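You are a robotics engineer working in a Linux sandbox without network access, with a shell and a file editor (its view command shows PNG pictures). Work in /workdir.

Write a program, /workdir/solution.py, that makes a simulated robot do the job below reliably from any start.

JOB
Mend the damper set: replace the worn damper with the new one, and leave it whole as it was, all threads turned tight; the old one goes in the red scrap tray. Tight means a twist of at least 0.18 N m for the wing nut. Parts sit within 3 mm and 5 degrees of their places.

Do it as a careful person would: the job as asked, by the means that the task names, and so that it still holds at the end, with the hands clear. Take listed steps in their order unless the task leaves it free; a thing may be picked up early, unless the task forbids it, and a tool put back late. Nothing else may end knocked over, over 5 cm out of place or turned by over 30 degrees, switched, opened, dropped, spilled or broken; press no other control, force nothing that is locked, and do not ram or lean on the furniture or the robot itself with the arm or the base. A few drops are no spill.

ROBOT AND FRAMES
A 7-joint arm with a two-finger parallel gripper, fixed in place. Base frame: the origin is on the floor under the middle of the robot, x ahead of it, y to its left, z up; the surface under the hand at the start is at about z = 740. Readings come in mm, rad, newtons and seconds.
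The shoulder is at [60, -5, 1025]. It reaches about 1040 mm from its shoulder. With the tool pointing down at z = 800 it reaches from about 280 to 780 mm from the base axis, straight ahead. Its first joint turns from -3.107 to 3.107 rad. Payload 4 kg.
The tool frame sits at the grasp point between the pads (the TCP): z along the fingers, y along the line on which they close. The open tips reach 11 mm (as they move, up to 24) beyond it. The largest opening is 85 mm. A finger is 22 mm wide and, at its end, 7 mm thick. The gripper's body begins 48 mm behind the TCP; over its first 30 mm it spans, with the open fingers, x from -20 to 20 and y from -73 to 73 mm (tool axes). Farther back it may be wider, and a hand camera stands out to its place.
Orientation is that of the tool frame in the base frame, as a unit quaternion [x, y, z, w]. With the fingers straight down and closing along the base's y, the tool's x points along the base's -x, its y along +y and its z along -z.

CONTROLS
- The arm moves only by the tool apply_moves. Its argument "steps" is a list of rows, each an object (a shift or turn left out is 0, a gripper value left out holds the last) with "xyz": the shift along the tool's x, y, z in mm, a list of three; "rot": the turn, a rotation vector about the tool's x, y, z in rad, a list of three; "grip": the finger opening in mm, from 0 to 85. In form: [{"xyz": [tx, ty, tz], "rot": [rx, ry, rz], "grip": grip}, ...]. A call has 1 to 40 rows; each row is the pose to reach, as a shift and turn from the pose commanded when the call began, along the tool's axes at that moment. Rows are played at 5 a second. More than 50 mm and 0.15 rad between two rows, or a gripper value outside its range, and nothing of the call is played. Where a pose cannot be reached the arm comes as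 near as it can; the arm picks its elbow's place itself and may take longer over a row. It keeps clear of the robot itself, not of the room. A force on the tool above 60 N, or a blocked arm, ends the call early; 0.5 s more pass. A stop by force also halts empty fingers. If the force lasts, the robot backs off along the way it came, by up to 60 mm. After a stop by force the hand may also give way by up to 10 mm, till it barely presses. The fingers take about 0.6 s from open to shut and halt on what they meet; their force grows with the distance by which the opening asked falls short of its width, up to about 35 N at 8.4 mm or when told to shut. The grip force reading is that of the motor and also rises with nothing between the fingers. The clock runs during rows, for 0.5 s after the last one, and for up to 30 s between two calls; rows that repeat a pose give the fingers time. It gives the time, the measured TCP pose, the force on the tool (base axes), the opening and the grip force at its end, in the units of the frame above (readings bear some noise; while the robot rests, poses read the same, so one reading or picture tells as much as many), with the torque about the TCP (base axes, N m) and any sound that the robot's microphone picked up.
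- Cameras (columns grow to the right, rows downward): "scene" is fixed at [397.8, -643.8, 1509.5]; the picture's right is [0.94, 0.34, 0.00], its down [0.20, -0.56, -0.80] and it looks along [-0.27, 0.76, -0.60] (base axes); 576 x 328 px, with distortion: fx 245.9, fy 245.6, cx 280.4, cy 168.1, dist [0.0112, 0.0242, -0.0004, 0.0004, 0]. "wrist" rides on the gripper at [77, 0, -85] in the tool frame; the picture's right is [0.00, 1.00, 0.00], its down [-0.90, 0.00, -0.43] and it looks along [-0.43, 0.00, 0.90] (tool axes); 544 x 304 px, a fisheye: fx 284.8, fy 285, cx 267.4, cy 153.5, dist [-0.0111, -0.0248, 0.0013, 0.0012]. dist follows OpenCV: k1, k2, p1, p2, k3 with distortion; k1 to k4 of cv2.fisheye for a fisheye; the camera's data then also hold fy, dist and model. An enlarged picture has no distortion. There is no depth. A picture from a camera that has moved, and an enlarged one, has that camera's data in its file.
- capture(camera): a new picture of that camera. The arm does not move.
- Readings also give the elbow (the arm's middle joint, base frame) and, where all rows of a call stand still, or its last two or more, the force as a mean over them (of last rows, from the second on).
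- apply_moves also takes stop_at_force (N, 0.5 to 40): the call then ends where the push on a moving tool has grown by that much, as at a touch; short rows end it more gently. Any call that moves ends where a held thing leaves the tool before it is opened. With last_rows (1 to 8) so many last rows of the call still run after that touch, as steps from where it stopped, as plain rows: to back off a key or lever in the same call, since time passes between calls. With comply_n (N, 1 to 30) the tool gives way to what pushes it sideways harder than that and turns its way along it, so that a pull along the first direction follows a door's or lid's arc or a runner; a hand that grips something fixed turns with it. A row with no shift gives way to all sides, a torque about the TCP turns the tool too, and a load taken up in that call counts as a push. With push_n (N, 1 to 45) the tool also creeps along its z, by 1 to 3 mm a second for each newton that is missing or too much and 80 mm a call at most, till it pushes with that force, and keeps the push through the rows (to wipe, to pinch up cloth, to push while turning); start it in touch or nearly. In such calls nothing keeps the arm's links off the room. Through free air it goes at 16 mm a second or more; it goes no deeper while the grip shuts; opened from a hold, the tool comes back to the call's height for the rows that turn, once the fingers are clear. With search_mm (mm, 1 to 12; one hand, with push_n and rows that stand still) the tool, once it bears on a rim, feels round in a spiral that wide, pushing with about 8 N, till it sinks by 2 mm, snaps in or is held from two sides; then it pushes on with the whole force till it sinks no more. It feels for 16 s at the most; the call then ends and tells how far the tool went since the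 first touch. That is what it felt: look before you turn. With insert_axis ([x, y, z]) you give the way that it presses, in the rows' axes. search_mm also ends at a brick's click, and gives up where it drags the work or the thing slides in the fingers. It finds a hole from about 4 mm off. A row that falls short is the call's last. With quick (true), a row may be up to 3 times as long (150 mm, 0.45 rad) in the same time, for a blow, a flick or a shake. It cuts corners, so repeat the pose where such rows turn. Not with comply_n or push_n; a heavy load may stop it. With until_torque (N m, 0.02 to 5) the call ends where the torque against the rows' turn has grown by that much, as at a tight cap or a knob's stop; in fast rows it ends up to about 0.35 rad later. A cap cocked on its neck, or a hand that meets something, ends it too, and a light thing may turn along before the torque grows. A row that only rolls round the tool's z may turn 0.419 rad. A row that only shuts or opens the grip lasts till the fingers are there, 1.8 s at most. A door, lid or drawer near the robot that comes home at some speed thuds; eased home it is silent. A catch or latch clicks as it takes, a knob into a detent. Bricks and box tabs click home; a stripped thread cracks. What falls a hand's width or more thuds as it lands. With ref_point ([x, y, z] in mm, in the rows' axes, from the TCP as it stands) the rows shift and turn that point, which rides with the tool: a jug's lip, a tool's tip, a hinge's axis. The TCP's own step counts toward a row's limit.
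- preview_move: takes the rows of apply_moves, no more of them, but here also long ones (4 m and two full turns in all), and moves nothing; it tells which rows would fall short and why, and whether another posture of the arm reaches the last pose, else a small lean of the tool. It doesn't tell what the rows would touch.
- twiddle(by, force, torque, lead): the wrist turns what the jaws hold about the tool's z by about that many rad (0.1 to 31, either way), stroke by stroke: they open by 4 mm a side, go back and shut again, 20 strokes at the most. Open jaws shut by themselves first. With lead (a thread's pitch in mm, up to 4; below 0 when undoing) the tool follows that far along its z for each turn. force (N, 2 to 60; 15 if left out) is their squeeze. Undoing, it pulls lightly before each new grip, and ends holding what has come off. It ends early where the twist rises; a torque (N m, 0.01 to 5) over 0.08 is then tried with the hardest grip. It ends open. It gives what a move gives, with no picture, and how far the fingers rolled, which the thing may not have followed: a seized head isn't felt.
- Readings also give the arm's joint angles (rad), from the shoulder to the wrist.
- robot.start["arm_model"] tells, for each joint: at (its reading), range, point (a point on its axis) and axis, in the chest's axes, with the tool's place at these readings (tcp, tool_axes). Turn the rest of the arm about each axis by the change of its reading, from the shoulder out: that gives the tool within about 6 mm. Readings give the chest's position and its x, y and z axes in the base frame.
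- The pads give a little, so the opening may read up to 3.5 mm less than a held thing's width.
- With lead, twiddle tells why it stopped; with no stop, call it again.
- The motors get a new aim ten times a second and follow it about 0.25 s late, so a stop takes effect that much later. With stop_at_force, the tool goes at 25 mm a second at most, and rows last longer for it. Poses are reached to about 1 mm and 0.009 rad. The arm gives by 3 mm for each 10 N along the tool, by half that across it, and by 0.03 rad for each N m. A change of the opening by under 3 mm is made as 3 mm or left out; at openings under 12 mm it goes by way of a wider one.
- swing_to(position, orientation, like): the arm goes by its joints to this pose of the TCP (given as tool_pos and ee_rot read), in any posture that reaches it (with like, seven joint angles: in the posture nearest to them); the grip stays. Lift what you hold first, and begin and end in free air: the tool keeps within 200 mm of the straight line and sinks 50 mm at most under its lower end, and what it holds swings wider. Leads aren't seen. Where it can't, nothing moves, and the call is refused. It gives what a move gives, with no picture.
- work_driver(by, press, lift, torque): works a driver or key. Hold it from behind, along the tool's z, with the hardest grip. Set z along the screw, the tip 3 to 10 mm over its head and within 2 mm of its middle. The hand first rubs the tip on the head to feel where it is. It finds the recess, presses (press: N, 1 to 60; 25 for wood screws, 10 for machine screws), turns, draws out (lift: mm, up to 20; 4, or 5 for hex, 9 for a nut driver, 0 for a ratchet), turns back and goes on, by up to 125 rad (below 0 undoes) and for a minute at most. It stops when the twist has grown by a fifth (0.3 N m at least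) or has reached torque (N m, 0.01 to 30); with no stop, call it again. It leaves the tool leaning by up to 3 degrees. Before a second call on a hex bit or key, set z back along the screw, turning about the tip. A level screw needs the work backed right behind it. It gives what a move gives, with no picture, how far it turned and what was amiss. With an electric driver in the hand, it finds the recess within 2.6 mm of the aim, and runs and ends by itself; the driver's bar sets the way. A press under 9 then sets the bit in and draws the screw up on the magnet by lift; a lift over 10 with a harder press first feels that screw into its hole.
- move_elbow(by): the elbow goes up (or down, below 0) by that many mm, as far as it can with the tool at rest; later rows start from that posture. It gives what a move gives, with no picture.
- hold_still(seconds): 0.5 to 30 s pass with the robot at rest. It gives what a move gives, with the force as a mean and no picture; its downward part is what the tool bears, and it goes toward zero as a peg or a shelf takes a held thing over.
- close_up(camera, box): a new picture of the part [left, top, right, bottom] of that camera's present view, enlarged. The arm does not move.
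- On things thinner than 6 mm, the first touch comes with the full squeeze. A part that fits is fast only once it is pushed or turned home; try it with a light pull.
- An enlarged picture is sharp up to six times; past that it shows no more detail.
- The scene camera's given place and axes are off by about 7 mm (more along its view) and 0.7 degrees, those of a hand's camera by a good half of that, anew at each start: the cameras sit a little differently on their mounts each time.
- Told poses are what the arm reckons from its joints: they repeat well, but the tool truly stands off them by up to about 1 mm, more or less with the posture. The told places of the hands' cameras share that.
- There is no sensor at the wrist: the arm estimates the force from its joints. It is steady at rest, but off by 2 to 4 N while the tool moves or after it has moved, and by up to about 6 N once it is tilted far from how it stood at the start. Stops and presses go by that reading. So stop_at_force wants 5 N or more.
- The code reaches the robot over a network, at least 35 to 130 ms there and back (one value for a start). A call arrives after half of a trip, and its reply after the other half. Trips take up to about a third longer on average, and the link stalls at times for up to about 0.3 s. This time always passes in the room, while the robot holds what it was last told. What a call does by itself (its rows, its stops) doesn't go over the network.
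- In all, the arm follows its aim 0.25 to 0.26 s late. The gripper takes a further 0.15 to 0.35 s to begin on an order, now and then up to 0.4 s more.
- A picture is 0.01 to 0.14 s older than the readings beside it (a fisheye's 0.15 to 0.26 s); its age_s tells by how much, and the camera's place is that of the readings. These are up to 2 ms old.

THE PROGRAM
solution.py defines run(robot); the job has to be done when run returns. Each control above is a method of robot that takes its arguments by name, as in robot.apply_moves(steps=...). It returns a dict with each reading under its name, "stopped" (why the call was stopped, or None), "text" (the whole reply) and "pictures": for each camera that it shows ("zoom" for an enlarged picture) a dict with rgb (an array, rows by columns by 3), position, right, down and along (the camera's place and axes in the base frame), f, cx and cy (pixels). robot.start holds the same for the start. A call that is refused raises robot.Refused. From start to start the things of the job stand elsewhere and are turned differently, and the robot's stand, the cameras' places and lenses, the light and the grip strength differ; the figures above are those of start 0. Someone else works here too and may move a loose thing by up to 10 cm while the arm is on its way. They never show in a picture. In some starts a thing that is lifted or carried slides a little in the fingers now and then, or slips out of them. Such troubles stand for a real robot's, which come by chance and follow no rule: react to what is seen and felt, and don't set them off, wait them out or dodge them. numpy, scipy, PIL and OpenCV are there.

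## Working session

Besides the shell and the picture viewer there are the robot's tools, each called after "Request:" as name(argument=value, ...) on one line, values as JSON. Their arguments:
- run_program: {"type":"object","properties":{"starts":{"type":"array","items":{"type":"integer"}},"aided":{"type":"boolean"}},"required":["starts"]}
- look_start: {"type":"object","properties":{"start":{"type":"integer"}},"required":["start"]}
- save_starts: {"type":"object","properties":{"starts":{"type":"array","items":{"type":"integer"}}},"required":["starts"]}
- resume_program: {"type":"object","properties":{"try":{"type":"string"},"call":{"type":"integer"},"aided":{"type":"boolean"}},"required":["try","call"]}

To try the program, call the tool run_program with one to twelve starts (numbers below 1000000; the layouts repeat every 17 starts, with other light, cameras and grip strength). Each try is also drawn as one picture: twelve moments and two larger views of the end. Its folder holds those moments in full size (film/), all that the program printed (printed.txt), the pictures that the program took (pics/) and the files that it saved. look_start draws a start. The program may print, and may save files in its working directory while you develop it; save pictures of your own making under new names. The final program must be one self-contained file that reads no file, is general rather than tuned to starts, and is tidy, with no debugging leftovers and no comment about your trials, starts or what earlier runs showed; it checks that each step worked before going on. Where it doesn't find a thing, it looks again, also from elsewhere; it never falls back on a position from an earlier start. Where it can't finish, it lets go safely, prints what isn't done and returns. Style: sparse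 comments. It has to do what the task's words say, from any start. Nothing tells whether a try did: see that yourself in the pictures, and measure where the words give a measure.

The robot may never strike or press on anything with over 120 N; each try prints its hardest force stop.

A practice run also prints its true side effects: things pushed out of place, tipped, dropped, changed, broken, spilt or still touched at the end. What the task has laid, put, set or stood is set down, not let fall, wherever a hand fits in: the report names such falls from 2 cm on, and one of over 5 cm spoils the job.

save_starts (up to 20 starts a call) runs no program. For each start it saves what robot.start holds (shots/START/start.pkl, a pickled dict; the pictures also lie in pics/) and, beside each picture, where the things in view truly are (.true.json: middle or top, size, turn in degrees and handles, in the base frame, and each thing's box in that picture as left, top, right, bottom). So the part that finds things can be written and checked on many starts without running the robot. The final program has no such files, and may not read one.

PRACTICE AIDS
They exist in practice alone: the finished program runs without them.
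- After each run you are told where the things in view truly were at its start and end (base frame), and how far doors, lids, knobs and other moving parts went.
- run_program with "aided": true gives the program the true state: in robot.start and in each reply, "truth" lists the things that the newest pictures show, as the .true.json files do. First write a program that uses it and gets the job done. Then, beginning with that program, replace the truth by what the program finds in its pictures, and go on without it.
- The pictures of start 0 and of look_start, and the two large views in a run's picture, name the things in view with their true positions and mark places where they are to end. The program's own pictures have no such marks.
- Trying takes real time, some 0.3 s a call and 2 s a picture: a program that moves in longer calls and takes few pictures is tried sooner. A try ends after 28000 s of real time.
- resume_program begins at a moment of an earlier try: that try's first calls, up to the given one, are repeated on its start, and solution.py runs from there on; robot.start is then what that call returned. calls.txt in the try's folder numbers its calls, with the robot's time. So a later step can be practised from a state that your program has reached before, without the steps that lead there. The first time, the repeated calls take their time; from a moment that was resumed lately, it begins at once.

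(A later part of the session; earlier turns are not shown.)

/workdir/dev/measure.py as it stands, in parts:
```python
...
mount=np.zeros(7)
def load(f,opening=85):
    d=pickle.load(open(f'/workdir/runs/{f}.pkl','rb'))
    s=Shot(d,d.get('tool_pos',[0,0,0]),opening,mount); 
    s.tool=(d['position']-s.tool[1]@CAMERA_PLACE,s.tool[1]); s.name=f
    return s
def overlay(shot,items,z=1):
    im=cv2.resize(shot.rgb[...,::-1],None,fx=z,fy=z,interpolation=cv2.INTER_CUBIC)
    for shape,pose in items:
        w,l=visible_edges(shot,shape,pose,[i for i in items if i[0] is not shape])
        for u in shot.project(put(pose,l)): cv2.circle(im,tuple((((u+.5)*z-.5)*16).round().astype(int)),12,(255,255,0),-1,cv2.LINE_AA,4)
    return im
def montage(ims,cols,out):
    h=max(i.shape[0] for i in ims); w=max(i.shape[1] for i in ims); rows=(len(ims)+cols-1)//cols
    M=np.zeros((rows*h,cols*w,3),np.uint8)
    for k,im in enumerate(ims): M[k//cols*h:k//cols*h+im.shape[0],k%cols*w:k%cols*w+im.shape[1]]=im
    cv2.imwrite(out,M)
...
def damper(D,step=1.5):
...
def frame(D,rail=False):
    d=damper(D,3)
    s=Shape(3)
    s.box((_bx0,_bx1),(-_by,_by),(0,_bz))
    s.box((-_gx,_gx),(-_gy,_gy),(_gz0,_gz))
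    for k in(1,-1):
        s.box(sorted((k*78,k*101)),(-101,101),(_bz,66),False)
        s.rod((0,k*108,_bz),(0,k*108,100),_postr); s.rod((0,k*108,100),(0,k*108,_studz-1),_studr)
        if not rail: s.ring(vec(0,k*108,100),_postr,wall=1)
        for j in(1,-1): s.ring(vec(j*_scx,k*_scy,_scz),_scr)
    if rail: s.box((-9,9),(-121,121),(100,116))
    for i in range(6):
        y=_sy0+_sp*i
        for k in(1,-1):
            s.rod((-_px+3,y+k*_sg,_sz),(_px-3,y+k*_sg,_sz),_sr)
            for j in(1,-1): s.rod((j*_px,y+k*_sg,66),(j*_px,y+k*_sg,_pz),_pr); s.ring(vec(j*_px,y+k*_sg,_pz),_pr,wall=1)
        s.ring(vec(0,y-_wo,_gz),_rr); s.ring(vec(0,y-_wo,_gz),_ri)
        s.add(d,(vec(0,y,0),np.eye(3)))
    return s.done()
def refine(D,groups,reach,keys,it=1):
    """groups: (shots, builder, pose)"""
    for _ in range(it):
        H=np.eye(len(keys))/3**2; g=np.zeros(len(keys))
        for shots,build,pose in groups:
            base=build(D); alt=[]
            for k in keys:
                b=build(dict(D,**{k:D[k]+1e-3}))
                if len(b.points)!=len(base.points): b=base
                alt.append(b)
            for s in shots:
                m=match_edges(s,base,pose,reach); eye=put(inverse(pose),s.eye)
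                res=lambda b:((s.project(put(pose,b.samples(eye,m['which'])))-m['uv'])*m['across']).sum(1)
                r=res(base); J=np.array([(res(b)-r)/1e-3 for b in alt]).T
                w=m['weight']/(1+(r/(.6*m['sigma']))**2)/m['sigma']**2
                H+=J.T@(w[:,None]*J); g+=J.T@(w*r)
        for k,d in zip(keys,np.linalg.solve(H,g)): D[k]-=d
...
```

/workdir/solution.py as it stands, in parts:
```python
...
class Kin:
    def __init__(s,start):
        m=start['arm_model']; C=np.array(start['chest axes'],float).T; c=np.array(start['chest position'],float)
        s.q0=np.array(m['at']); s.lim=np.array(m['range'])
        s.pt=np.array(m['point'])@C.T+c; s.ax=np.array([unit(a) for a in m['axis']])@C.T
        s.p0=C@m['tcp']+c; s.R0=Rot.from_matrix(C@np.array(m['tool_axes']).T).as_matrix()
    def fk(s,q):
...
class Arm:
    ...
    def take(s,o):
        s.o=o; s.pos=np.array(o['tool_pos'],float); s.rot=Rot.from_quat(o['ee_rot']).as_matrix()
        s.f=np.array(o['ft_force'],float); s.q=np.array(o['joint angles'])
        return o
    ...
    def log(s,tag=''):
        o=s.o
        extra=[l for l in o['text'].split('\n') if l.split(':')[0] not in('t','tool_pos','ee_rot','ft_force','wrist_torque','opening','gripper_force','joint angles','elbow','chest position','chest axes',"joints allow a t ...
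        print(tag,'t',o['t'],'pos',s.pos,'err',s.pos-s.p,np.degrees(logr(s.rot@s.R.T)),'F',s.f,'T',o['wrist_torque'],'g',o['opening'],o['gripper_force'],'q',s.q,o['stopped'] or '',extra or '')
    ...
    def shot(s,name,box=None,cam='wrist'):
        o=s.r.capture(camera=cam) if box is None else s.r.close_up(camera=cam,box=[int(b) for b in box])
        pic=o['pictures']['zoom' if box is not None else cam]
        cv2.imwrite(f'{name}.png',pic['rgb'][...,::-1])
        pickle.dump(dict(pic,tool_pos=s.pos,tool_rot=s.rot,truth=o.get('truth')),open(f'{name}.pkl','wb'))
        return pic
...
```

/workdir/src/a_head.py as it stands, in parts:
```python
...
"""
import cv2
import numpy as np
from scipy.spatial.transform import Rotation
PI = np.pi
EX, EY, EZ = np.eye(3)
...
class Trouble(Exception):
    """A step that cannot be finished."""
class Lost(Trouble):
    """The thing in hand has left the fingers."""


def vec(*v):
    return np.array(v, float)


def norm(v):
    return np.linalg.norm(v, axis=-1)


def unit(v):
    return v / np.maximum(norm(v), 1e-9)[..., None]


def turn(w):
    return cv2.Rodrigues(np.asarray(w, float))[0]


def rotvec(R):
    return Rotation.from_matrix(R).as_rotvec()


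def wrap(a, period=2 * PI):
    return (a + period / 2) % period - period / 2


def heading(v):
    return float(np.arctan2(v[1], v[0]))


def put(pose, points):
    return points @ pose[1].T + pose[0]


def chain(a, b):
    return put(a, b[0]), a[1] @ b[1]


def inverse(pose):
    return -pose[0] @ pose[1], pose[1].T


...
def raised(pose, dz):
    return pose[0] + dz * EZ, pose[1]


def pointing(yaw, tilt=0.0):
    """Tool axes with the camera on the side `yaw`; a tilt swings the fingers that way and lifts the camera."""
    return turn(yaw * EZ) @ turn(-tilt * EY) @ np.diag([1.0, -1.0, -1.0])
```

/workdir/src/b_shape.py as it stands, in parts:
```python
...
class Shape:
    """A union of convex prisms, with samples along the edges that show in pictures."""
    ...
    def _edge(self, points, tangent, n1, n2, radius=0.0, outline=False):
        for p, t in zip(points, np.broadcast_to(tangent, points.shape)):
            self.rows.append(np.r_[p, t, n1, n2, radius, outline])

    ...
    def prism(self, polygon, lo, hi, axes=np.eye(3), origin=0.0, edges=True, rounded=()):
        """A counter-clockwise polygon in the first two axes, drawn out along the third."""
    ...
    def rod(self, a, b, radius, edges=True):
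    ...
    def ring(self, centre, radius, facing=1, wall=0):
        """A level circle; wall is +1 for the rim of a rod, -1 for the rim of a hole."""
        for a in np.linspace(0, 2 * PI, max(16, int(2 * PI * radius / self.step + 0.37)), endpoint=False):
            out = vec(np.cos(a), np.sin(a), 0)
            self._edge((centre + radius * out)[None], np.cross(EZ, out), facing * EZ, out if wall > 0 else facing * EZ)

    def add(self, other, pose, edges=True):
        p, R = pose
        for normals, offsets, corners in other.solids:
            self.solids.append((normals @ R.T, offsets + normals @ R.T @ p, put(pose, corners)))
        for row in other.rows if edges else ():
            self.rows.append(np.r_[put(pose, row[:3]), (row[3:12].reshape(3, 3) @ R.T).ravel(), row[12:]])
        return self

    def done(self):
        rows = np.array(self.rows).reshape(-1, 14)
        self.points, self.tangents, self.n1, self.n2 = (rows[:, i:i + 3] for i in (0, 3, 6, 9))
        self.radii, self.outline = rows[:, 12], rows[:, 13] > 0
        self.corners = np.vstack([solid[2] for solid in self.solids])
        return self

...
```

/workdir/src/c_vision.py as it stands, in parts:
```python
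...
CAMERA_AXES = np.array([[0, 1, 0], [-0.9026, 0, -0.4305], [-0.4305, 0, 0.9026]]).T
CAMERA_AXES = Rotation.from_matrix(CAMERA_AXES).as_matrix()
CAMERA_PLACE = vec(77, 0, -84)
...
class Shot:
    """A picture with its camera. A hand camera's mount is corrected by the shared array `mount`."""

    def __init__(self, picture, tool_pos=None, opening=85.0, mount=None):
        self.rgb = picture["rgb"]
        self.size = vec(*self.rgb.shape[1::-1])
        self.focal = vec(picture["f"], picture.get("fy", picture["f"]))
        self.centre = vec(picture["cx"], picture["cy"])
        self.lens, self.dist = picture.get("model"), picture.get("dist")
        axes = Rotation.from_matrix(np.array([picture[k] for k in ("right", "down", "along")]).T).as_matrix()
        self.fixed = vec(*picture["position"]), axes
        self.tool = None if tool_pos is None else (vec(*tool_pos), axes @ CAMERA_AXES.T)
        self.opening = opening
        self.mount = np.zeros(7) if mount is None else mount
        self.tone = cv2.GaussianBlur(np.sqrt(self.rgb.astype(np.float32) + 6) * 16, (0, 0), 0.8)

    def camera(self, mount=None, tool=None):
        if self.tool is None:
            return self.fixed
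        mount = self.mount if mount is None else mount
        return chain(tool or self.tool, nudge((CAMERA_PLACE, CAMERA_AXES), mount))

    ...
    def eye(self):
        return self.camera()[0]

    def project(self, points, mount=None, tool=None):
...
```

View /workdir/pics/a.png

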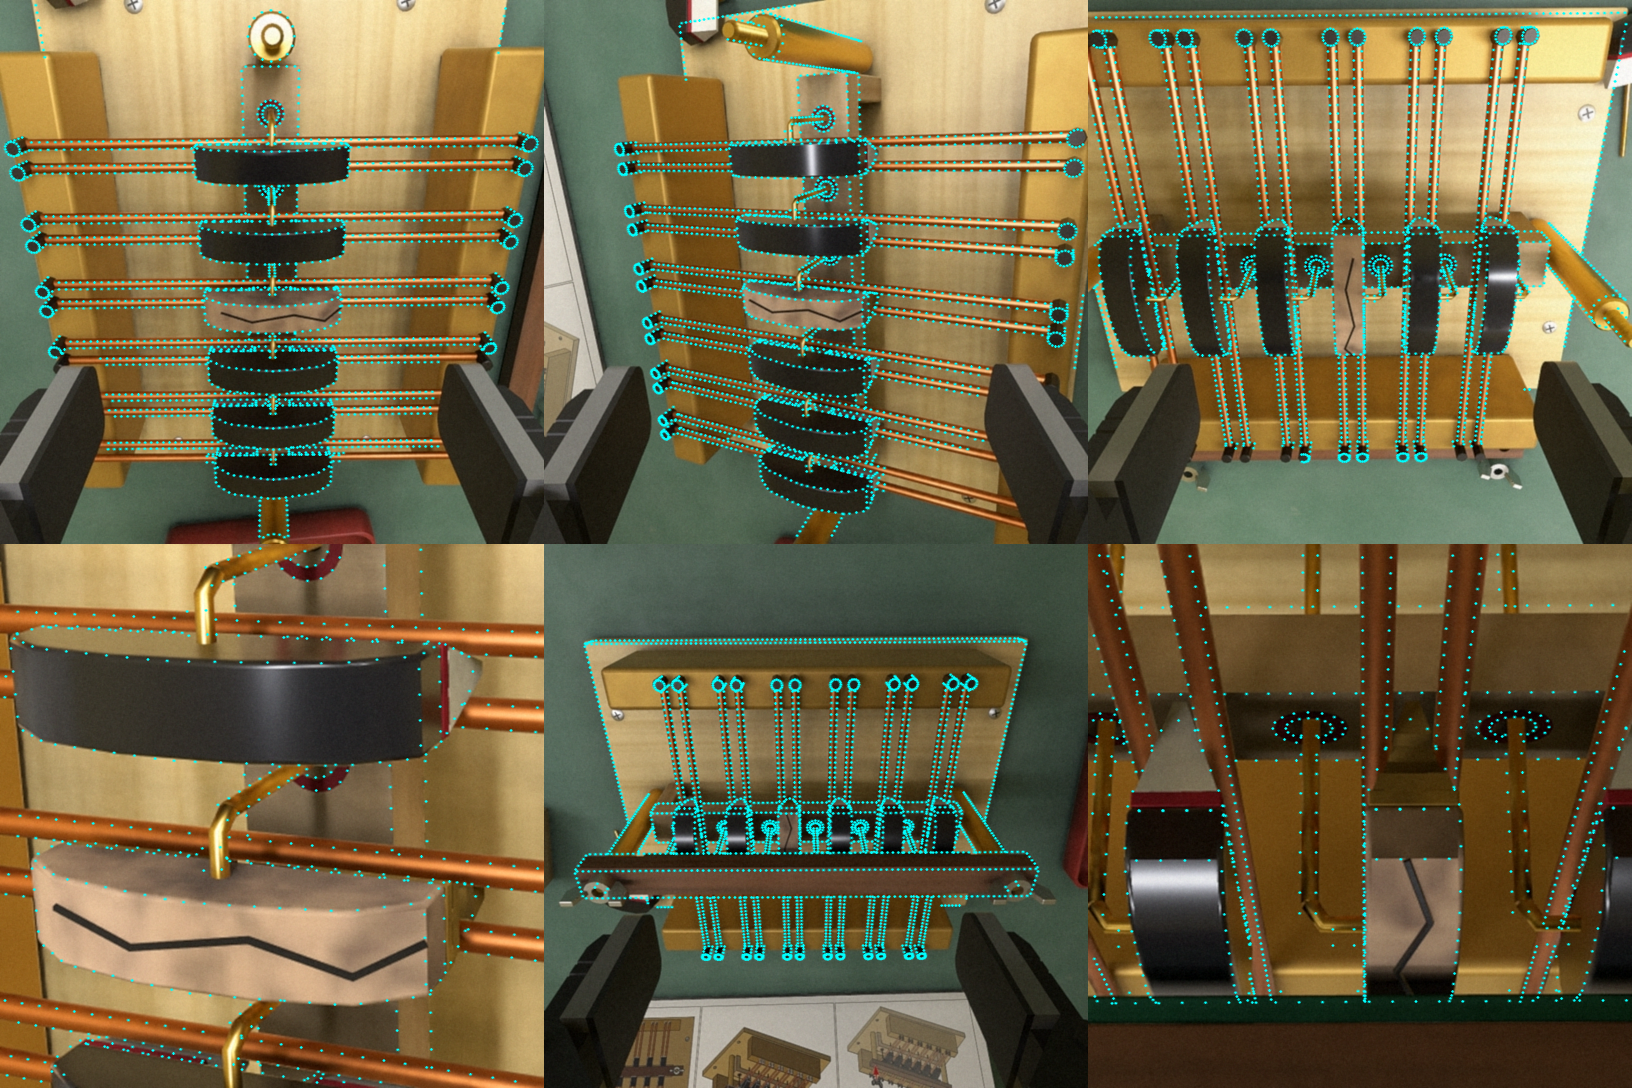

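```bash
cd /workdir; python3 - <<'E'
s=open('dev/measure.py').read()
s=s.replace("s.box((_bx0,_bx1),(-_by,_by),(0,_bz))","s.box((-_bx1,_bx1),(-_by,_by),(0,_bz))").replace("k*_scy,_scz)","k*_scy,_bz+0.5)")
s=s.replace("s.box(sorted((k*78,k*101)),(-101,101),(_bz,66),False)","s.box(sorted((k*_gx0,k*_gx1)),(-_ggy,_ggy),(_bz,_ggz))").replace("y+k*_sg,66)","y+k*_sg,_ggz)")
s=s.replace("    if rail: s.box((-9,9),(-121,121),(100,116))","    if rail: s.box((-9,9),(-121,121),(100,116))\n    for k in(1,-1): s.rod((0,k*108,_studz-1),(0,k*108,_studz),_studt,False); s.ring(vec(0,k*108,_studz),_studt,wall=1)")
s=s.replace("def refine","""def nut(D,step=0.8):
    globals().update({'_'+k:v for k,v in D.items()})
    s=Shape(step); s.rod((0,0,0),(0,0,_nh),_nr); s.ring(vec(0,0,_nh),_nr,wall=1); s.ring(vec(0,0,_nh),_ni); s.ring(vec(0,0,0),_nr,-1,1)
    XZ=np.array([EX,EZ,-EY])
    for k in(1,-1):
        s.prism([(_n0,_nz0),(_n1,_nz1),(_n2,_nz2),(_n3,_nz2),(_n4,_nh)],-_nt,_nt,XZ*np.array([k,1,k])[:,None])
    return s.done()
def refine""")
open('dev/measure.py','w').write(s)
E
cat > dev/m2.py <<'E'
exec(open('/workdir/dev/measure.py').read().split("if __name__")[0])
D,m=pickle.load(open('/workdir/dev/D.pkl','rb')); mount[:]=m
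D.update(gx0=77,gx1=101,ggy=103,ggz=68,studt=2,bz=12,bx1=103,hx3=6.5,hz3=95.5)
D.update(nh=10,nr=7,ni=3.2,n0=6.5,nz0=2,n1=16,nz1=10,n2=16,nz2=18,n3=9.5,n4=5.3,nt=1.5)
pose=(vec(580,211,740),np.eye(3)); D['sy0']-=1
shots=[load('010_start0/'+n) for n in('s1_0','s2_0','s3_0','s4_0','s5_0','s1_1','s2_1','s3_1','s4_1','s5_1')]
shots2=[load(n,o) for n,o in(('003_start0/set_0',85),('003_start0/leaf_0',85),('004_start0/front_0',85),('004_start0/front_1',85),('008_start0/stud0',14),('008_start0/stud1',14),('004_start0/top_0',85))]
keys=[k for k in D if k not in('hz25','tip','scz','bx0') and k[0]!='n']
for reach in(2,2,1.5,1,1,1,.7,.7,.5):
    F=frame(D);G=frame(D,True)
    pose,sc=fit(shots,F,pose,[2,2,2,1e-5,1e-5,1e-2],[reach]*2,calibrate=True,play=0.1); print(reach,sc,pose[0],mount*[1,1,1,1e3,1e3,1e3,1e3])
    p2,sc=fit(shots2,G,pose,[2,2,2,1e-5,1e-5,1e-2],[reach]*2,play=.1); print('   ',p2[0],sc)
    refine(D,[(shots,frame,pose),(shots2,lambda D:frame(D,True),p2)],reach,keys if reach<1.6 else ['sy0','bz','bx1','by','gx0','gx1','ggy','ggz','scx','scy','studz'])
print({k:round(float(v),2) for k,v in D.items()})
pickle.dump((D,mount),open('/workdir/dev/D2.pkl','wb'))
F=frame(D);G=frame(D,True)
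montage([overlay(s,[(F,pose)]) for s in (shots[1],shots[2])]+[overlay(s,[(G,p2)]) for s in (shots2[0],shots2[2],shots2[4],shots2[6])],3,'/workdir/pics/a.png')
E
time python3 dev/m2.py
```

```text
2 0.6288446108585183 [579.89 210.91 739.92] [ 4.64 -0.63 -6.47 -5.87  2.95  9.92  3.38]
    [579.7  211.05 739.69] 0.4631679162203975
2 0.6311995193912289 [579.86 210.9  739.97] [ 4.91 -0.63 -6.72 -5.4   2.28  8.88  4.9 ]
    [579.77 211.   739.66] 0.4716735659373152
1.5 0.6594009093340465 [579.85 210.92 740.06] [ 4.81 -0.65 -6.59 -5.06  2.34  8.1   3.52]
    [579.74 210.98 739.77] 0.5211467835564506
1 0.6810711713481307 [579.84 210.92 740.15] [ 4.75 -0.65 -6.49 -4.82  2.36  7.8   2.77]
    [579.67 210.98 739.91] 0.5561653432975245
1 0.6866413711893236 [579.83 210.92 740.2 ] [ 4.69 -0.67 -6.34 -4.79  2.33  7.5   1.93]
    [579.66 210.99 739.94] 0.5591774740039724
1 0.6871687495910489 [579.83 210.91 740.24] [ 4.62 -0.68 -6.21 -4.76  2.33  7.32  1.18]
    [579.67 210.99 739.97] 0.5579634160549924
0.7 0.6879863972271271 [579.83 210.92 740.29] [ 4.6  -0.69 -6.19 -4.84  2.4   7.48  0.97]
    [579.67 210.99 740.05] 0.5604791812049313
0.7 0.6899477806788512 [579.83 210.92 740.32] [ 4.57 -0.69 -6.14 -4.84  2.39  7.46  0.62]
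    [579.67 210.99 740.08] 0.5600696459663378
0.5 0.6891434522259828 [579.82 210.91 740.32] [ 4.54 -0.71 -6.07 -4.9   2.42  7.32  0.39]
    [579.73 210.99 740.11] 0.5573445338933614
{'bx0': -104.6, 'bx1': 103.2, 'by': 135.23, 'bz': 12.25, 'sy0': -68.59, 'sp': 29.0, 'sg': 4.5, 'sz': 72.41, 'sr': 1.36, 'px': 94.29, 'pr': 2.62, 'pz': 78.45, 'gx': 11.02, 'gy': 99.37, 'gz': 57.02, 'gz0': 44.01, 'rr': 5.15, 'ri': 3.34, 'postr': 6.83, 'studr': 2.74, 'studz': 121.12, 'hw': 5.85, 'hz0': 80.64, 'hz1': 87.32, 'hz2': 92.54, 'hz3': 94.97, 'hx2': 19.61, 'hx3': 7.93, 'hz25': 95.0, 'wo': 13.5, 'wr': 1.1, 'wz': 87.88, 'wb': 2.0, 'fx0': 7.69, 'fx1': 26.85, 'fz1': 79.43, 'fz2': 68.48, 'fw': 5.84, 'fw2': 1.62, 'tip': 27.0, 'scx': 60.59, 'scy': 124.05, 'scr': 3.81, 'scz': 13.0, 'gx0': 78.82, 'gx1': 99.91, 'ggy': 104.06, 'ggz': 67.4, 'studt': 1.95, 'nh': 10.0, 'nr': 7.0, 'ni': 3.2, 'n0': 6.5, 'nz0': 2.0, 'n1': 16.0, 'nz1': 10.0, 'n2': 16.0, 'nz2': 18.0, 'n3': 9.5, 'n4': 5.3, 'nt': 1.5}
real	1m17.568s
user	1m22.025s
sys	0m0.384s
```

View /workdir/pics/a.png

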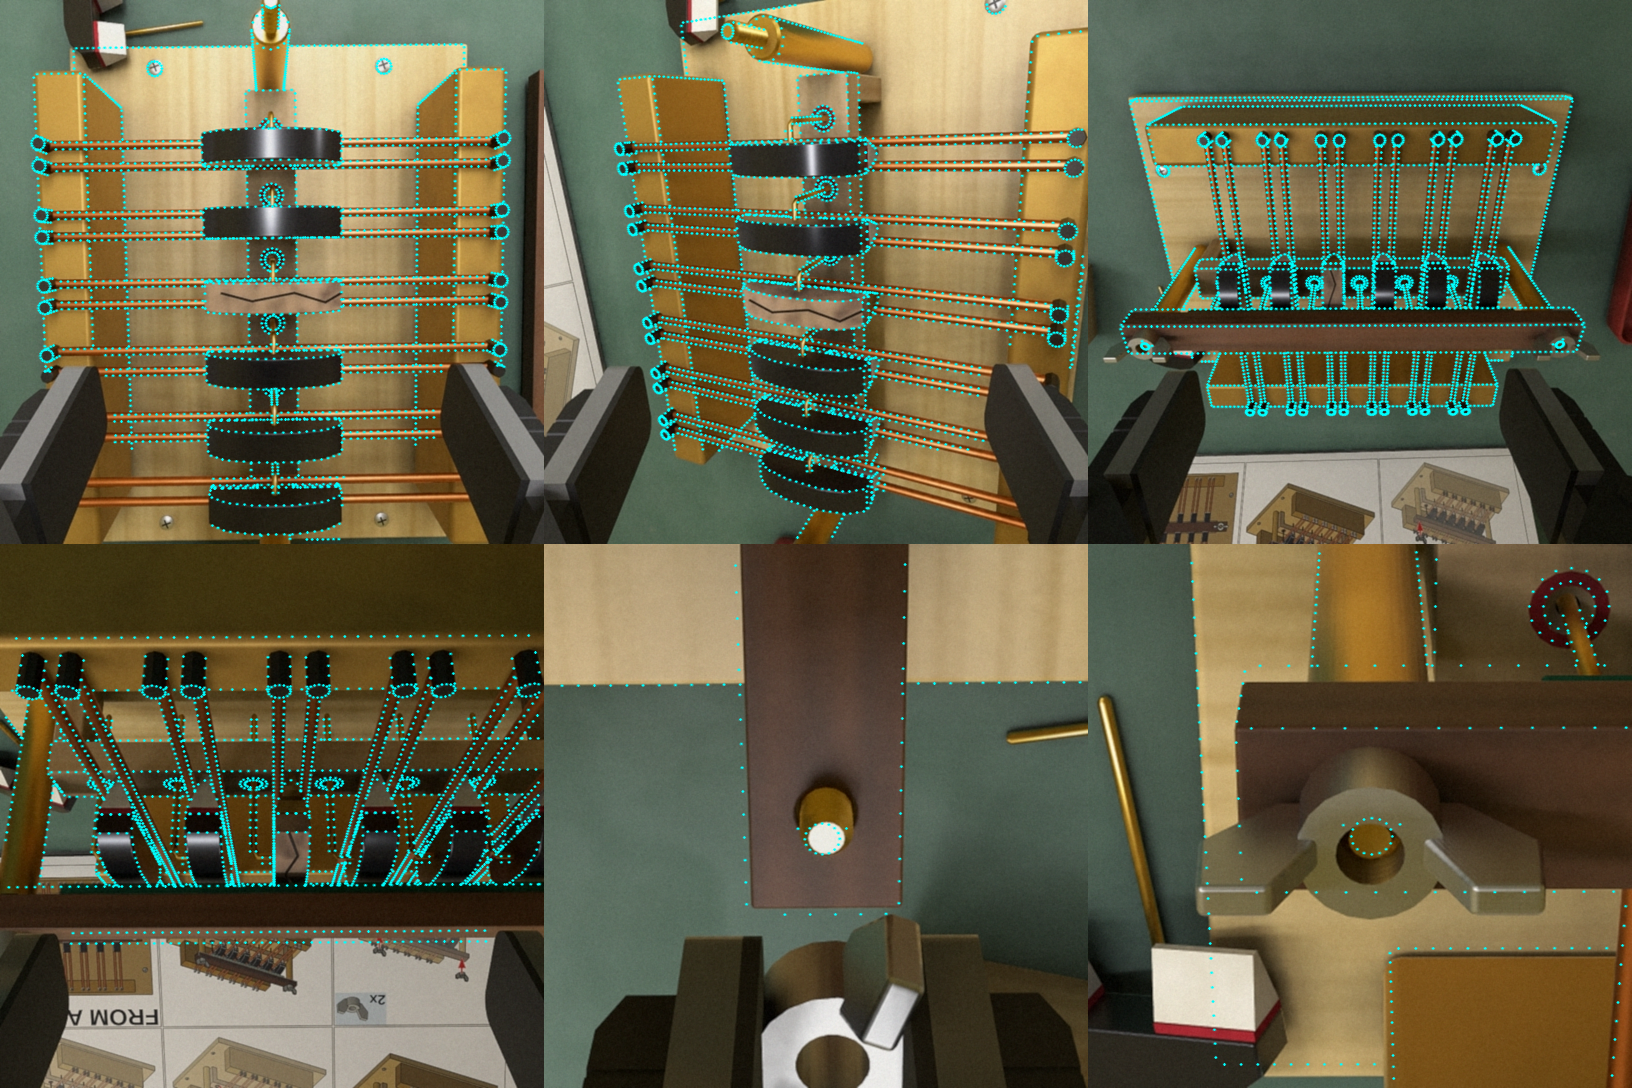

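```bash
cd /workdir; cat > dev/m3.py <<'E'
exec(open('/workdir/dev/measure.py').read().split("if __name__")[0])
D,m=pickle.load(open('/workdir/dev/D2.pkl','rb')); mount[:]=m
shots=[load(n) for n in('003_start0/new_0','004_start0/newa_0','004_start0/side_1','004_start0/side_0')]
# damper frame: z up = u, -y = wire side
best=None
for roll in(0.38,):
    u=vec(np.cos(.07),np.sin(.07),0); y=EZ; R=np.array([np.cross(y,u),y,u]).T; R=turn(u*roll)@R
    for s in(1,-1):
        R=turn(u*roll*s)@np.array([np.cross(y,u),y,u]).T
        pose=(vec(650,61,750)-R@[0,-4.4,61.5],R)
        pose,sc=fit(shots,damper(D),(pose[0]+R@[0,0,85],R),[1e-3]*6,[]) if 0 else (pose,0)
        p,sc=fit(shots,damper(D),pose,[9,9,9,.1,.1,.1],[4,4,3,3,2,2,1,1,.5]); print(s,sc)
        if best is None or sc>best[1]: best=p,sc
pose=best[0]
keys=['hz0','hz1','hz2','hz3','hx2','hx3','fx0','fx1','fz1','fz2','fw','fw2','wr','wo']
for reach in(1.5,1,1,.7,.5,.5):
    refine(D,[(shots,lambda D:damper(D,.7),pose)],reach,[k for k in keys if k not in('hz0','wo')])
    pose,sc=fit(shots,damper(D),pose,[9,9,9,.1,.1,.1],[reach]*2); print(sc)
print({k:round(float(D[k]),2) for k in keys},put(pose,vec(0,-4.4,61.5)),pose[1])
ims=[overlay(s,[(damper(D,1),pose)]) for s in shots[:2]]
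ns=[load(n,o) for n,o in(('004_start0/top_0',85),('004_start0/front2_0',85),('007_start0/n0',40),('007_start0/n2',14))]
np_=(vec(579.8,103,856),turn(EZ*PI/2)); nk=[k for k in D if k[0]=='n']
for reach in(1.5,1,1,.7,.5,.5,.3):
    np_,sc=fit(ns,nut(D),np_,[2,2,.01,1e-4,1e-4,.1],[reach]*2); print(sc,np_[0])
    refine(D,[(ns,nut,np_)],reach,nk)
print({k:round(float(D[k]),2) for k in nk})
ims+=[overlay(s,[(nut(D),np_)]) for s in ns]
montage(ims,3,'/workdir/pics/a.png')
def onz(s,u,v,z,ax=2):
    c,R=s.camera(); r=R@np.r_[(vec(u,v)-s.centre)/s.focal,1]; return c+r*(z-c[ax])/r[ax]
s=ns[1]; print('rail side',onz(s,158,106,570.8,0),onz(s,156,207,570.8,0),'felt',onz(s,451,74,572,0))
s=load('010_start0/r5'); print('holes',onz(s,275,10,756),onz(s,275,31,756),onz(s,266,20,756),onz(s,284,20,756),onz(s,275,468,756))
E
time python3 dev/m3.py
```

```text
1 0.5300353356890459
-1 0.2786657400972898
0.6133802816901408
0.7661971830985915
0.8098591549295775
0.7744621790423317
0.7725381414701803
0.7794729542302358
{'hz0': 80.64, 'hz1': 86.85, 'hz2': 92.66, 'hz3': 95.12, 'hx2': 19.77, 'hx3': 7.89, 'fx0': 7.87, 'fx1': 26.93, 'fz1': 78.49, 'fz2': 67.11, 'fw': 6.09, 'fw2': -0.71, 'wr': 0.89, 'wo': 13.5} [649.7   59.6  752.24] [[-0.14  0.    0.99]
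 [ 0.91 -0.38  0.13]
 [ 0.38  0.92  0.05]]
0.5450121654501217 [579.59 102.44 856.  ]
0.6996466431095406 [579.7 102.4 856. ]
0.7333333333333333 [579.74 102.43 856.  ]
0.7670915411355735 [579.79 102.45 856.  ]
0.7817969661610268 [579.83 102.46 855.99]
0.8407494145199064 [579.83 102.51 855.99]
0.8060747663551402 [579.87 102.54 855.99]
{'nh': 8.5, 'nr': 7.07, 'ni': 3.13, 'n0': 7.56, 'nz0': -0.71, 'n1': 16.0, 'nz1': 8.32, 'n2': 15.49, 'nz2': 17.37, 'n3': 9.08, 'n4': 5.19, 'nt': 1.57}
rail side [570.8   89.98 843.19] [570.8   89.96 854.53] felt [572.   120.7  839.09]
holes [428.37  99.42 756.  ] [428.36 106.13 756.  ] [431.74 102.57 756.  ] [424.99 102.61 756.  ] [428.12 317.93 756.  ]
real	0m3.204s
user	0m3.332s
sys	0m0.052s
```

View /workdir/pics/a.png

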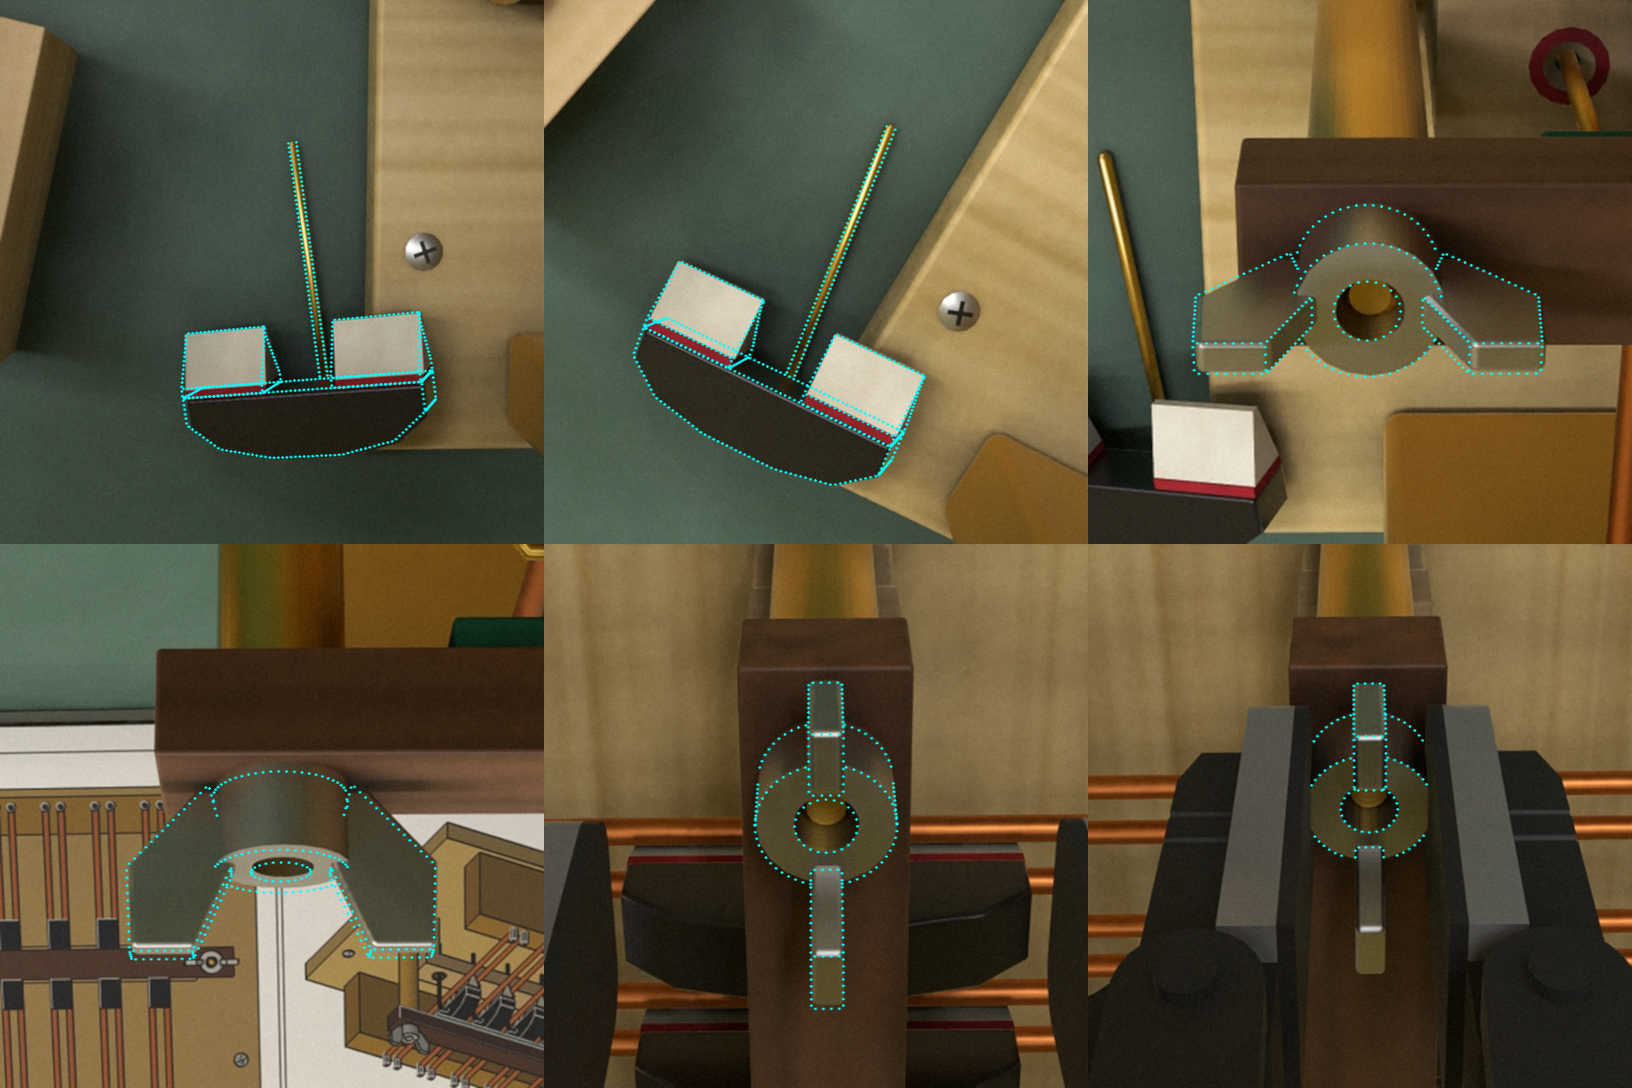

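```bash
cd /workdir; cat > src/d_models.py <<'E'
# ---------------------------------------------------------------- the parts
# The set's frame lies on the table under the rail's middle, with y along the rail.
# A damper's frame lies between the ends of its head, z up, with the wire on its -y side.

SIDE_VIEW, END_VIEW = np.array([EX, EZ, -EY]), np.array([EY, EZ, EX])
SLOTS = [(vec(0, -68.6 + 29 * i, 84.6), np.eye(3)) for i in range(6)]
WIRE_TIP = vec(0, -13.5, -57.3)
GUIDE_TOP, RAIL_SEAT, RAIL_TOP, STUD_TOP, STUD_Y = 57.5, 100.0, 116.0, 122.0, 108.0
DAMPER_WIDTH, RAIL_WIDTH, NUT_WIDTH = 54.0, 18.0, 14.0


def damper_shape(step):
    shape = Shape(step)
    outline = [(-27, -3.3), (27, -3.3), (27, 3.2), (19.7, 8.6), (7.9, 11), (-7.9, 11), (-19.7, 8.6), (-27, 3.2)]
    shape.prism(outline, -5.9, 5.9, SIDE_VIEW, rounded=(3, 4, 5, 6))
    for x in ((7.8, 26.9), (-26.9, -7.8)):
        shape.prism([(-5.9, -3.3), (-5.9, -5.2), (-0.9, -16.5), (0.9, -16.5), (5.9, -5.2), (5.9, -3.3)], *x, END_VIEW)
    shape.rod((0, -5.9, 3.9), (0, -11.5, 3.9), 1.1)
    shape.rod((0, -11.5, 3.9), (0, -13.5, 1.9), 1.1, False)
    shape.rod((0, -13.5, 1.9), WIRE_TIP, 1.1)
    shape.mark(WIRE_TIP - 0.4 * EX, WIRE_TIP + 0.4 * EX)
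    return shape.done()


def nut_shape():
    shape = Shape(0.8)
    shape.rod((0, 0, 0), (0, 0, 9), 7)
    for z, facing in ((9, 1), (0, -1)):
        shape.ring(z * EZ, 7, facing, wall=1)
        shape.ring(z * EZ, 3.13, facing)
    for s in (1, -1):
        shape.prism([(7, 0), (16, 8.9), (15.6, 17.9), (9.1, 17.9), (5.2, 9)], -1.57, 1.57, SIDE_VIEW * [[s], [1], [s]])
    return shape.done()


def rail_shape():
    shape = Shape(2.5)
    shape.box((-8.9, 8.9), (-120.9, 120.9), (4.1, 16))
    shape.box((-8, 8), (-89.5, 89.5), (0, 4.1), False)
    shape.step = 0.7
    for y in (STUD_Y, -STUD_Y):
        shape.ring(vec(0, y, 16), 3.4)
        shape.ring(vec(0, y, 4.1), 3.4, -1)
    return shape.done()


def frame_shape(fine=True):
    shape = Shape(4.0)
    shape.box((-103, 103), (-135, 135), (0, 12.3))
    shape.box((-11, 11), (-99.5, 99.5), (44.5, GUIDE_TOP), fine)
    shape.box((-11, 11), (-99.5, 99.5), (12.3, 44.5), False) if not fine else None
    for s in (1, -1):
        shape.box(sorted((s * 78.8, s * 100)), (-104, 104), (12.3, 67.8))
        shape.rod((0, s * STUD_Y, 12.3), (0, s * STUD_Y, 104), 6.9)
        shape.rod((0, s * STUD_Y, 104), (0, s * STUD_Y, STUD_TOP - 2), 2.85, fine)
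        shape.rod((0, s * STUD_Y, STUD_TOP - 2), (0, s * STUD_Y, STUD_TOP), 1.95, False)
        if fine:
            shape.ring(vec(0, s * STUD_Y, 104), 6.9, wall=1)
            shape.ring(vec(0, s * STUD_Y, STUD_TOP), 1.95, wall=1)
    for (_, y, _), _ in SLOTS if fine else ():
        shape.ring(vec(0, y + WIRE_TIP[1], GUIDE_TOP), 5.15)
        for side in (y - 4.5, y + 4.5):
            shape.rod((-91, side, 72.9), (91, side, 72.9), 1.4)
            for x in (-94.3, 94.3):
                shape.rod((x, side, 67.8), (x, side, 79), 2.6)
                shape.ring(vec(x, side, 79), 2.6, wall=1)
    return shape


def set_shape(slots, rail, fine=True):
    shape, damper = frame_shape(fine), damper_shape(4.0)
    for i in slots:
        shape.add(damper, SLOTS[i], fine)
    if rail:
        shape.add(RAIL, (RAIL_SEAT * EZ, np.eye(3)))
    return shape.done()


def tip_reach(opening):
    return np.interp(opening, [0, 14, 30, 44, 54, 70, 85], [24, 24, 23.2, 21.6, 19.8, 16, 11])


@lru_cache(None)
def fingers(opening):
    """Generous bounds of what the fingers hide from the hand camera."""
    shape, tip, h = Shape(), tip_reach(opening), opening / 2
    for s in (1, -1):
        shape.box((-11, 11), sorted((s * (h + 0.3), s * (h + 8))), (tip - 38, tip), False)
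        shape.box((-8, 8), sorted((s * (h + 7), s * (h + 17))), (tip - 38, tip - 3), False)
        shape.box((-19, 19), sorted((s * max(h - 30, 0), s * (h + 42))), (-70, tip - 40), False)
    return shape.done()


DAMPER, NUT, RAIL = damper_shape(1.2), nut_shape(), rail_shape()


E
python3 - <<'E'
s=open('/workdir/src/a_head.py').read()
s=s.replace('import cv2\n','from functools import lru_cache\n\nimport cv2\n')
open('/workdir/src/a_head.py','w').write(s)
s=open('/workdir/src/b_shape.py').read()
s=s.replace('''    def add(self, other''','''    def mark(self, a, b):
        """A short edge that shows from every side."""
        for point in (a, (a + b) / 2, b):
            self._edge(point[None], unit(b - a), 0 * a, 0 * a, 1e-3)

    def add(self, other''')
open('/workdir/src/b_shape.py','w').write(s)
s=open('/workdir/src/c_vision.py').read()
s=s.replace("self.opening = opening\n","self.opening = round(opening)\n")
open('/workdir/src/c_vision.py','w').write(s)
E
cat > src/f_arm.py <<'E'
# ---------------------------------------------------------------- the arm

class Kinematics:
    def __init__(self, start):
        model = start["arm_model"]
        chest = vec(*start["chest position"]), np.array(start["chest axes"], float).T
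        self.zero, self.limits = np.array(model["at"]), np.array(model["range"])
        self.points = put(chest, np.array(model["point"]))
        self.axes = unit(np.array(model["axis"]) @ chest[1].T)
        self.home = chain(chest, (vec(*model["tcp"]), Rotation.from_matrix(np.array(model["tool_axes"]).T).as_matrix()))
        self.shoulder = vec(*self.points[0][:2], self.points[1][2])
        self.hand = (self.home[0] - self.points[5]) @ self.home[1][:, 2]

    def forward(self, q):
        link, points, axes = (np.zeros(3), np.eye(3)), [], []
        for point, axis, angle in zip(self.points, self.axes, q - self.zero):
            points.append(put(link, point))
            axes.append(link[1] @ axis)
            R = turn(axis * angle)
            link = chain(link, (point - R @ point, R))
        pose = chain(link, self.home)
        return pose, np.vstack([np.cross(axes, pose[0] - points).T / 300, np.transpose(axes)])

    def track(self, pose, q, rounds=45):
        for i in range(rounds):
            (p, R), J = self.forward(q)
            error = np.r_[(pose[0] - p) / 300, rotvec(pose[1] @ R.T)]
            inv = J.T @ np.linalg.inv(J @ J.T + 3e-4 * np.eye(6))
            relax = -q * vec(0, 0, 0.3, 0, 0.04, 0, 0.02) * (i < rounds - 15)
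            step = inv @ (error - J @ relax) + relax
            q = np.clip(q + step * min(1, 0.4 / (abs(step).max() + 1e-9)), *(self.limits + [0.08, -0.08]).T)
        (p, R), _ = self.forward(q)
        return q, norm(pose[0] - p) + 100 * norm(rotvec(pose[1] @ R.T))

    def posture(self, pose):
        """Joint angles with the elbow up for this pose, or None."""
        if self.stretch(pose) > MAX_STRETCH + 2:
            return None
        for bend in (0, 1.2, -1.2):
            q, error = self.track(pose, vec(self.bearing(pose), 0.6, 0, 1.3, bend, 1.2, self.twist(pose)))
            if error < 1.5 and abs(q[2]) < 1.3:
                return q
        return None

    def bearing(self, pose):
        return heading(pose[0] - self.shoulder)

    def twist(self, pose):
        """The hand's turn from where its camera faces away from the shoulder."""
        return wrap(heading(pose[1][:, 1]) + PI / 2 - self.bearing(pose))

    def stretch(self, pose):
        return norm(pose[0] - self.hand * pose[1][:, 2] - self.shoulder)


MAX_STRETCH = 731.0


class Arm:
    def __init__(self, robot):
        self.robot = robot
        self.model = Kinematics(robot.start)
        self.mount = np.zeros(7)
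        self.held = None
        self.read(robot.start)
        self.aim = self.pose

    def read(self, reply):
        self.reply = reply
        self.pose = vec(*reply["tool_pos"]), Rotation.from_quat(reply["ee_rot"]).as_matrix()
        self.joints = vec(*reply["joint angles"])
        self.opening = reply["opening"]
        self.force, self.torque = vec(*reply["ft_force"]), vec(*reply["wrist_torque"])
        self.stopped = reply["stopped"]
        return reply

    def check_hold(self):
        if self.held and (self.opening < self.held - 4.5 or "left the" in (self.stopped or "")):
            self.held = None
            raise Lost("it slipped out of the fingers")

    def play(self, poses, **options):
        """Goes through the poses. Returns False where a force, a torque or the arm's reach ended the way."""
        for first in range(0, len(poses), 40):
            back, part = inverse(self.aim), poses[first:first + 40]
            rows = [chain(back, pose) for pose in part]
            self.read(self.robot.apply_moves(steps=[{"xyz": p.tolist(), "rot": rotvec(R).tolist()} for p, R in rows],
                                             **options))
            short = norm(self.pose[0] - part[-1][0]) > 8 or norm(rotvec(self.pose[1] @ part[-1][1].T)) > 0.06
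            self.aim = self.pose if self.stopped or short else part[-1]
            self.check_hold()
            if self.stopped or short:
                return False
        return True

    def line(self, goal, step=20.0, turn_step=0.12, **options):
        (p, R), w = self.aim, rotvec(goal[1] @ self.aim[1].T)
        n = int(max(norm(goal[0] - p) / step, norm(w) / turn_step)) + 1
        return self.play([(p + (goal[0] - p) * k / n, turn(w * k / n) @ R) for k in range(1, n + 1)], **options)

    def shift(self, offset, step=20.0, **options):
        return self.line((self.aim[0] + offset, self.aim[1]), step, **options)

    def spin(self, angle, rise=0.0, turn_step=0.4, **options):
        """Rolls the hand about its own axis; a positive angle is counter-clockwise from above."""
        n = int(abs(angle) / turn_step) + 1
        rows = [{"xyz": [0, 0, -rise * k / n], "rot": [0, 0, -angle * k / n]} for k in range(1, n + 1)]
        goal = chain(self.aim, (-rise * EZ, turn(-angle * EZ)))
        self.read(self.robot.apply_moves(steps=rows, **options))
        done = not self.stopped and norm(rotvec(self.pose[1] @ goal[1].T)) < 0.1
        self.aim = goal if done else self.pose
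        self.check_hold()
        return done

    def arc(self, start, goal):
        """Poses on a way round the shoulder that keeps the last joint within its range."""
        model = self.model
        ends = []
        for p, R in (start, goal):
            yaw = model.bearing((p, R)) + model.twist((p, R))
            ends.append(np.r_[model.bearing((p, R)), model.twist((p, R)), norm((p - model.shoulder)[:2]), p[2],
                              rotvec(turn(-yaw * EZ) @ R @ pointing(0).T)])
        change = ends[1] - ends[0]
        length = norm(vec(change[0] * max(ends[0][2], ends[1][2]), change[2], change[3]))
        n = int(max(length / (25 if self.held else 40), (abs(change[0] + change[1]) + norm(change[4:])) / 0.135)) + 1
        poses = []
        for k in range(1, n):
            bearing, twist, radius, z, *lean = ends[0] + change * k / n
            p = vec(*model.shoulder[:2], z) + radius * vec(np.cos(bearing), np.sin(bearing), 0)
            poses.append((p, turn((bearing + twist) * EZ) @ turn(lean) @ pointing(0)))
        return poses + [goal]

    def within_reach(self, pose, z):
        """The pose raised to z, or as near to z as the arm reaches."""
        while z > pose[0][2] and self.model.stretch(raised(pose, z - pose[0][2])) > MAX_STRETCH - 3:
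            z -= 1
        return raised(pose, max(z - pose[0][2], 0))

    def go(self, goal, over=0.0):
        """Moves through free air, crossing over at a height of at least `over`."""
        start, end = self.within_reach(self.aim, over), self.within_reach(goal, over)
        if start[0][2] > self.aim[0][2] + 1 and not self.line(start):
            raise Trouble("the way up is barred")
        if not self.play(self.arc(self.aim, end)):
            if self.stopped:
                raise Trouble("the hand met something on its way")
            self.swing(end)
        if end[0][2] > goal[0][2] and not self.line(goal):
            raise Trouble("the way down is barred")
        if norm(self.pose[0] - self.aim[0]) > 1.5 or norm(rotvec(self.pose[1] @ self.aim[1].T)) > 0.012:
            self.settle(goal, 1.0, 1)

    def swing(self, goal):
        q = self.model.posture(goal)
        if q is None:
            raise Trouble("a place is out of reach")
        try:
            self.read(self.robot.swing_to(position=goal[0].tolist(), like=q.tolist(),
                                          orientation=Rotation.from_matrix(goal[1]).as_quat().tolist()))
        except self.robot.Refused as refusal:
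            raise Trouble(f"the arm finds no way: {refusal}")
        self.aim = self.pose
        self.check_hold()

    def settle(self, goal, tolerance=0.3, tries=4):
        """Works off what the arm's friction leaves of the way to the goal."""
        for _ in range(tries):
            if norm(self.pose[0] - goal[0]) < tolerance and norm(rotvec(self.pose[1] @ goal[1].T)) < 0.004:
                break
            self.aim = self.pose
            self.line(goal)
        self.aim = goal

    def raise_elbow(self):
        if abs(self.joints[2]) > 0.5:
            try:
                self.read(self.robot.move_elbow(by=300))
            except self.robot.Refused:
                return
            self.check_hold()

    def grip(self, opening):
        self.held = None
        self.read(self.robot.apply_moves(steps=[{"grip": float(opening)}]))
        return self.opening

    def rest(self):
        self.read(self.robot.hold_still(seconds=0.5))
        self.check_hold()

    def snap(self, points=None, rest=True):
        """A picture from the hand: whole, or enlarged round the given points."""
        if rest:
            self.rest()
        if points is None:
            picture = self.robot.capture(camera="wrist")["pictures"]["wrist"]
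            self.lens = picture
        else:
            whole = Shot(self.lens, self.pose[0], self.opening, self.mount)
            whole.tool = self.pose
            uv = np.clip(whole.project(points), 0, whole.size - 1)
            half = np.clip(np.ptp(uv, axis=0).max() / 2, 40, 150)
            middle = np.clip((uv.min(0) + uv.max(0)) / 2, half, whole.size - half)
            box = [int(v) for v in np.r_[middle - half, middle + half]]
            picture = self.robot.close_up(camera="wrist", box=box)["pictures"]["zoom"]
        return Shot(picture, self.pose[0], self.opening, self.mount)


def viewpoint(target, distance, yaw, tilt):
    """The tool pose from which the hand camera looks straight at the target."""
    R = pointing(yaw, tilt)
    return target - R @ (CAMERA_PLACE + distance * CAMERA_AXES[:, 2]), R


E
cat > dev/dbg.py <<'E'
import pickle, json, time, os
np.set_printoptions(suppress=True,precision=2,linewidth=200)
_n=[0]
def keep(shot,name):
    _n[0]+=1
    d=dict(shot.__dict__); d.pop('tone',None); d.pop('_maps',None); d['mount']=shot.mount.copy()
    pickle.dump(d,open(f'{_n[0]:03d}_{name}.pkl','wb'))
    return shot
def state(arm,tag):
    print(tag,'t',arm.reply['t'],'p',arm.pose[0],'err',arm.pose[0]-arm.aim[0],np.degrees(rotvec(arm.pose[1]@arm.aim[1].T)),'F',arm.force,'T',arm.torque,'g',arm.opening,'q',arm.joints,(arm.stopped or '')[:110])
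E
cat > dev/e1.py <<'E'
def run(robot):
    arm=Arm(robot); arm.lens=robot.start['pictures']['wrist']
    T={t['name']:t for t in robot.start['truth']}
    yaw=np.radians(T['damper rail']['yaw']+90); S=(vec(*T['damper rail']['centre'][:2],740),turn(yaw*EZ))
    json.dump(dict(S=[*S[0],yaw],T=T),open('truth.json','w'))
    for i,y in enumerate((0,220,-220)):
        g=viewpoint(put(S,vec(-70,y,0)),400,yaw,0.5)
        arm.go(g); 
        if i==0: state(arm,'first'); arm.raise_elbow()
        state(arm,'ov'); keep(arm.snap(),'ov')
        if i==0: keep(arm.snap(put(S,set_shape([],False,False).corners),False),'ovz')
    D=vec(*T['new damper']['centre'])
    for y,t in((-1.2,0.3),(1.0,0.2)):
        arm.go(viewpoint(D,260,yaw+y,t)); state(arm,'d'); keep(arm.snap(),'dw'); keep(arm.snap(D+vec(55,55,0)*[[1,1,0],[1,-1,0],[-1,1,0],[-1,-1,0]],False),'dz')
    for y,t,d in((-PI/2,-0.3,270),(-PI/2,0.3,230),(0,0.75,240),(0,0,240),(PI/2,0,240),(PI/2,.6,240)):
        g=viewpoint(put(S,vec(0,0,70)),d,yaw+y,t)
        arm.go(g); state(arm,'cal'); keep(arm.snap(put(S,vec(110,130,0)*[[1,1,0],[1,-1,0],[-1,1,0],[-1,-1,0]]+70*EZ)),'cal')
    g=(put(S,vec(0,108,160)),pointing(yaw-PI/2))
    arm.go(g); state(arm,'far'); print(arm.model.stretch(g))
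    arm.spin(PI); state(arm,'spin'); arm.spin(-PI); state(arm,'spin'); arm.raise_elbow(); state(arm,'elbow')
E
cat > build.sh <<'E'
#!/bin/sh
cat src/*.py "$@" > solution.py
E
chmod +x build.sh; ./build.sh dev/dbg.py dev/e1.py; python3 -c "import solution"
```

```text
(no output)
```

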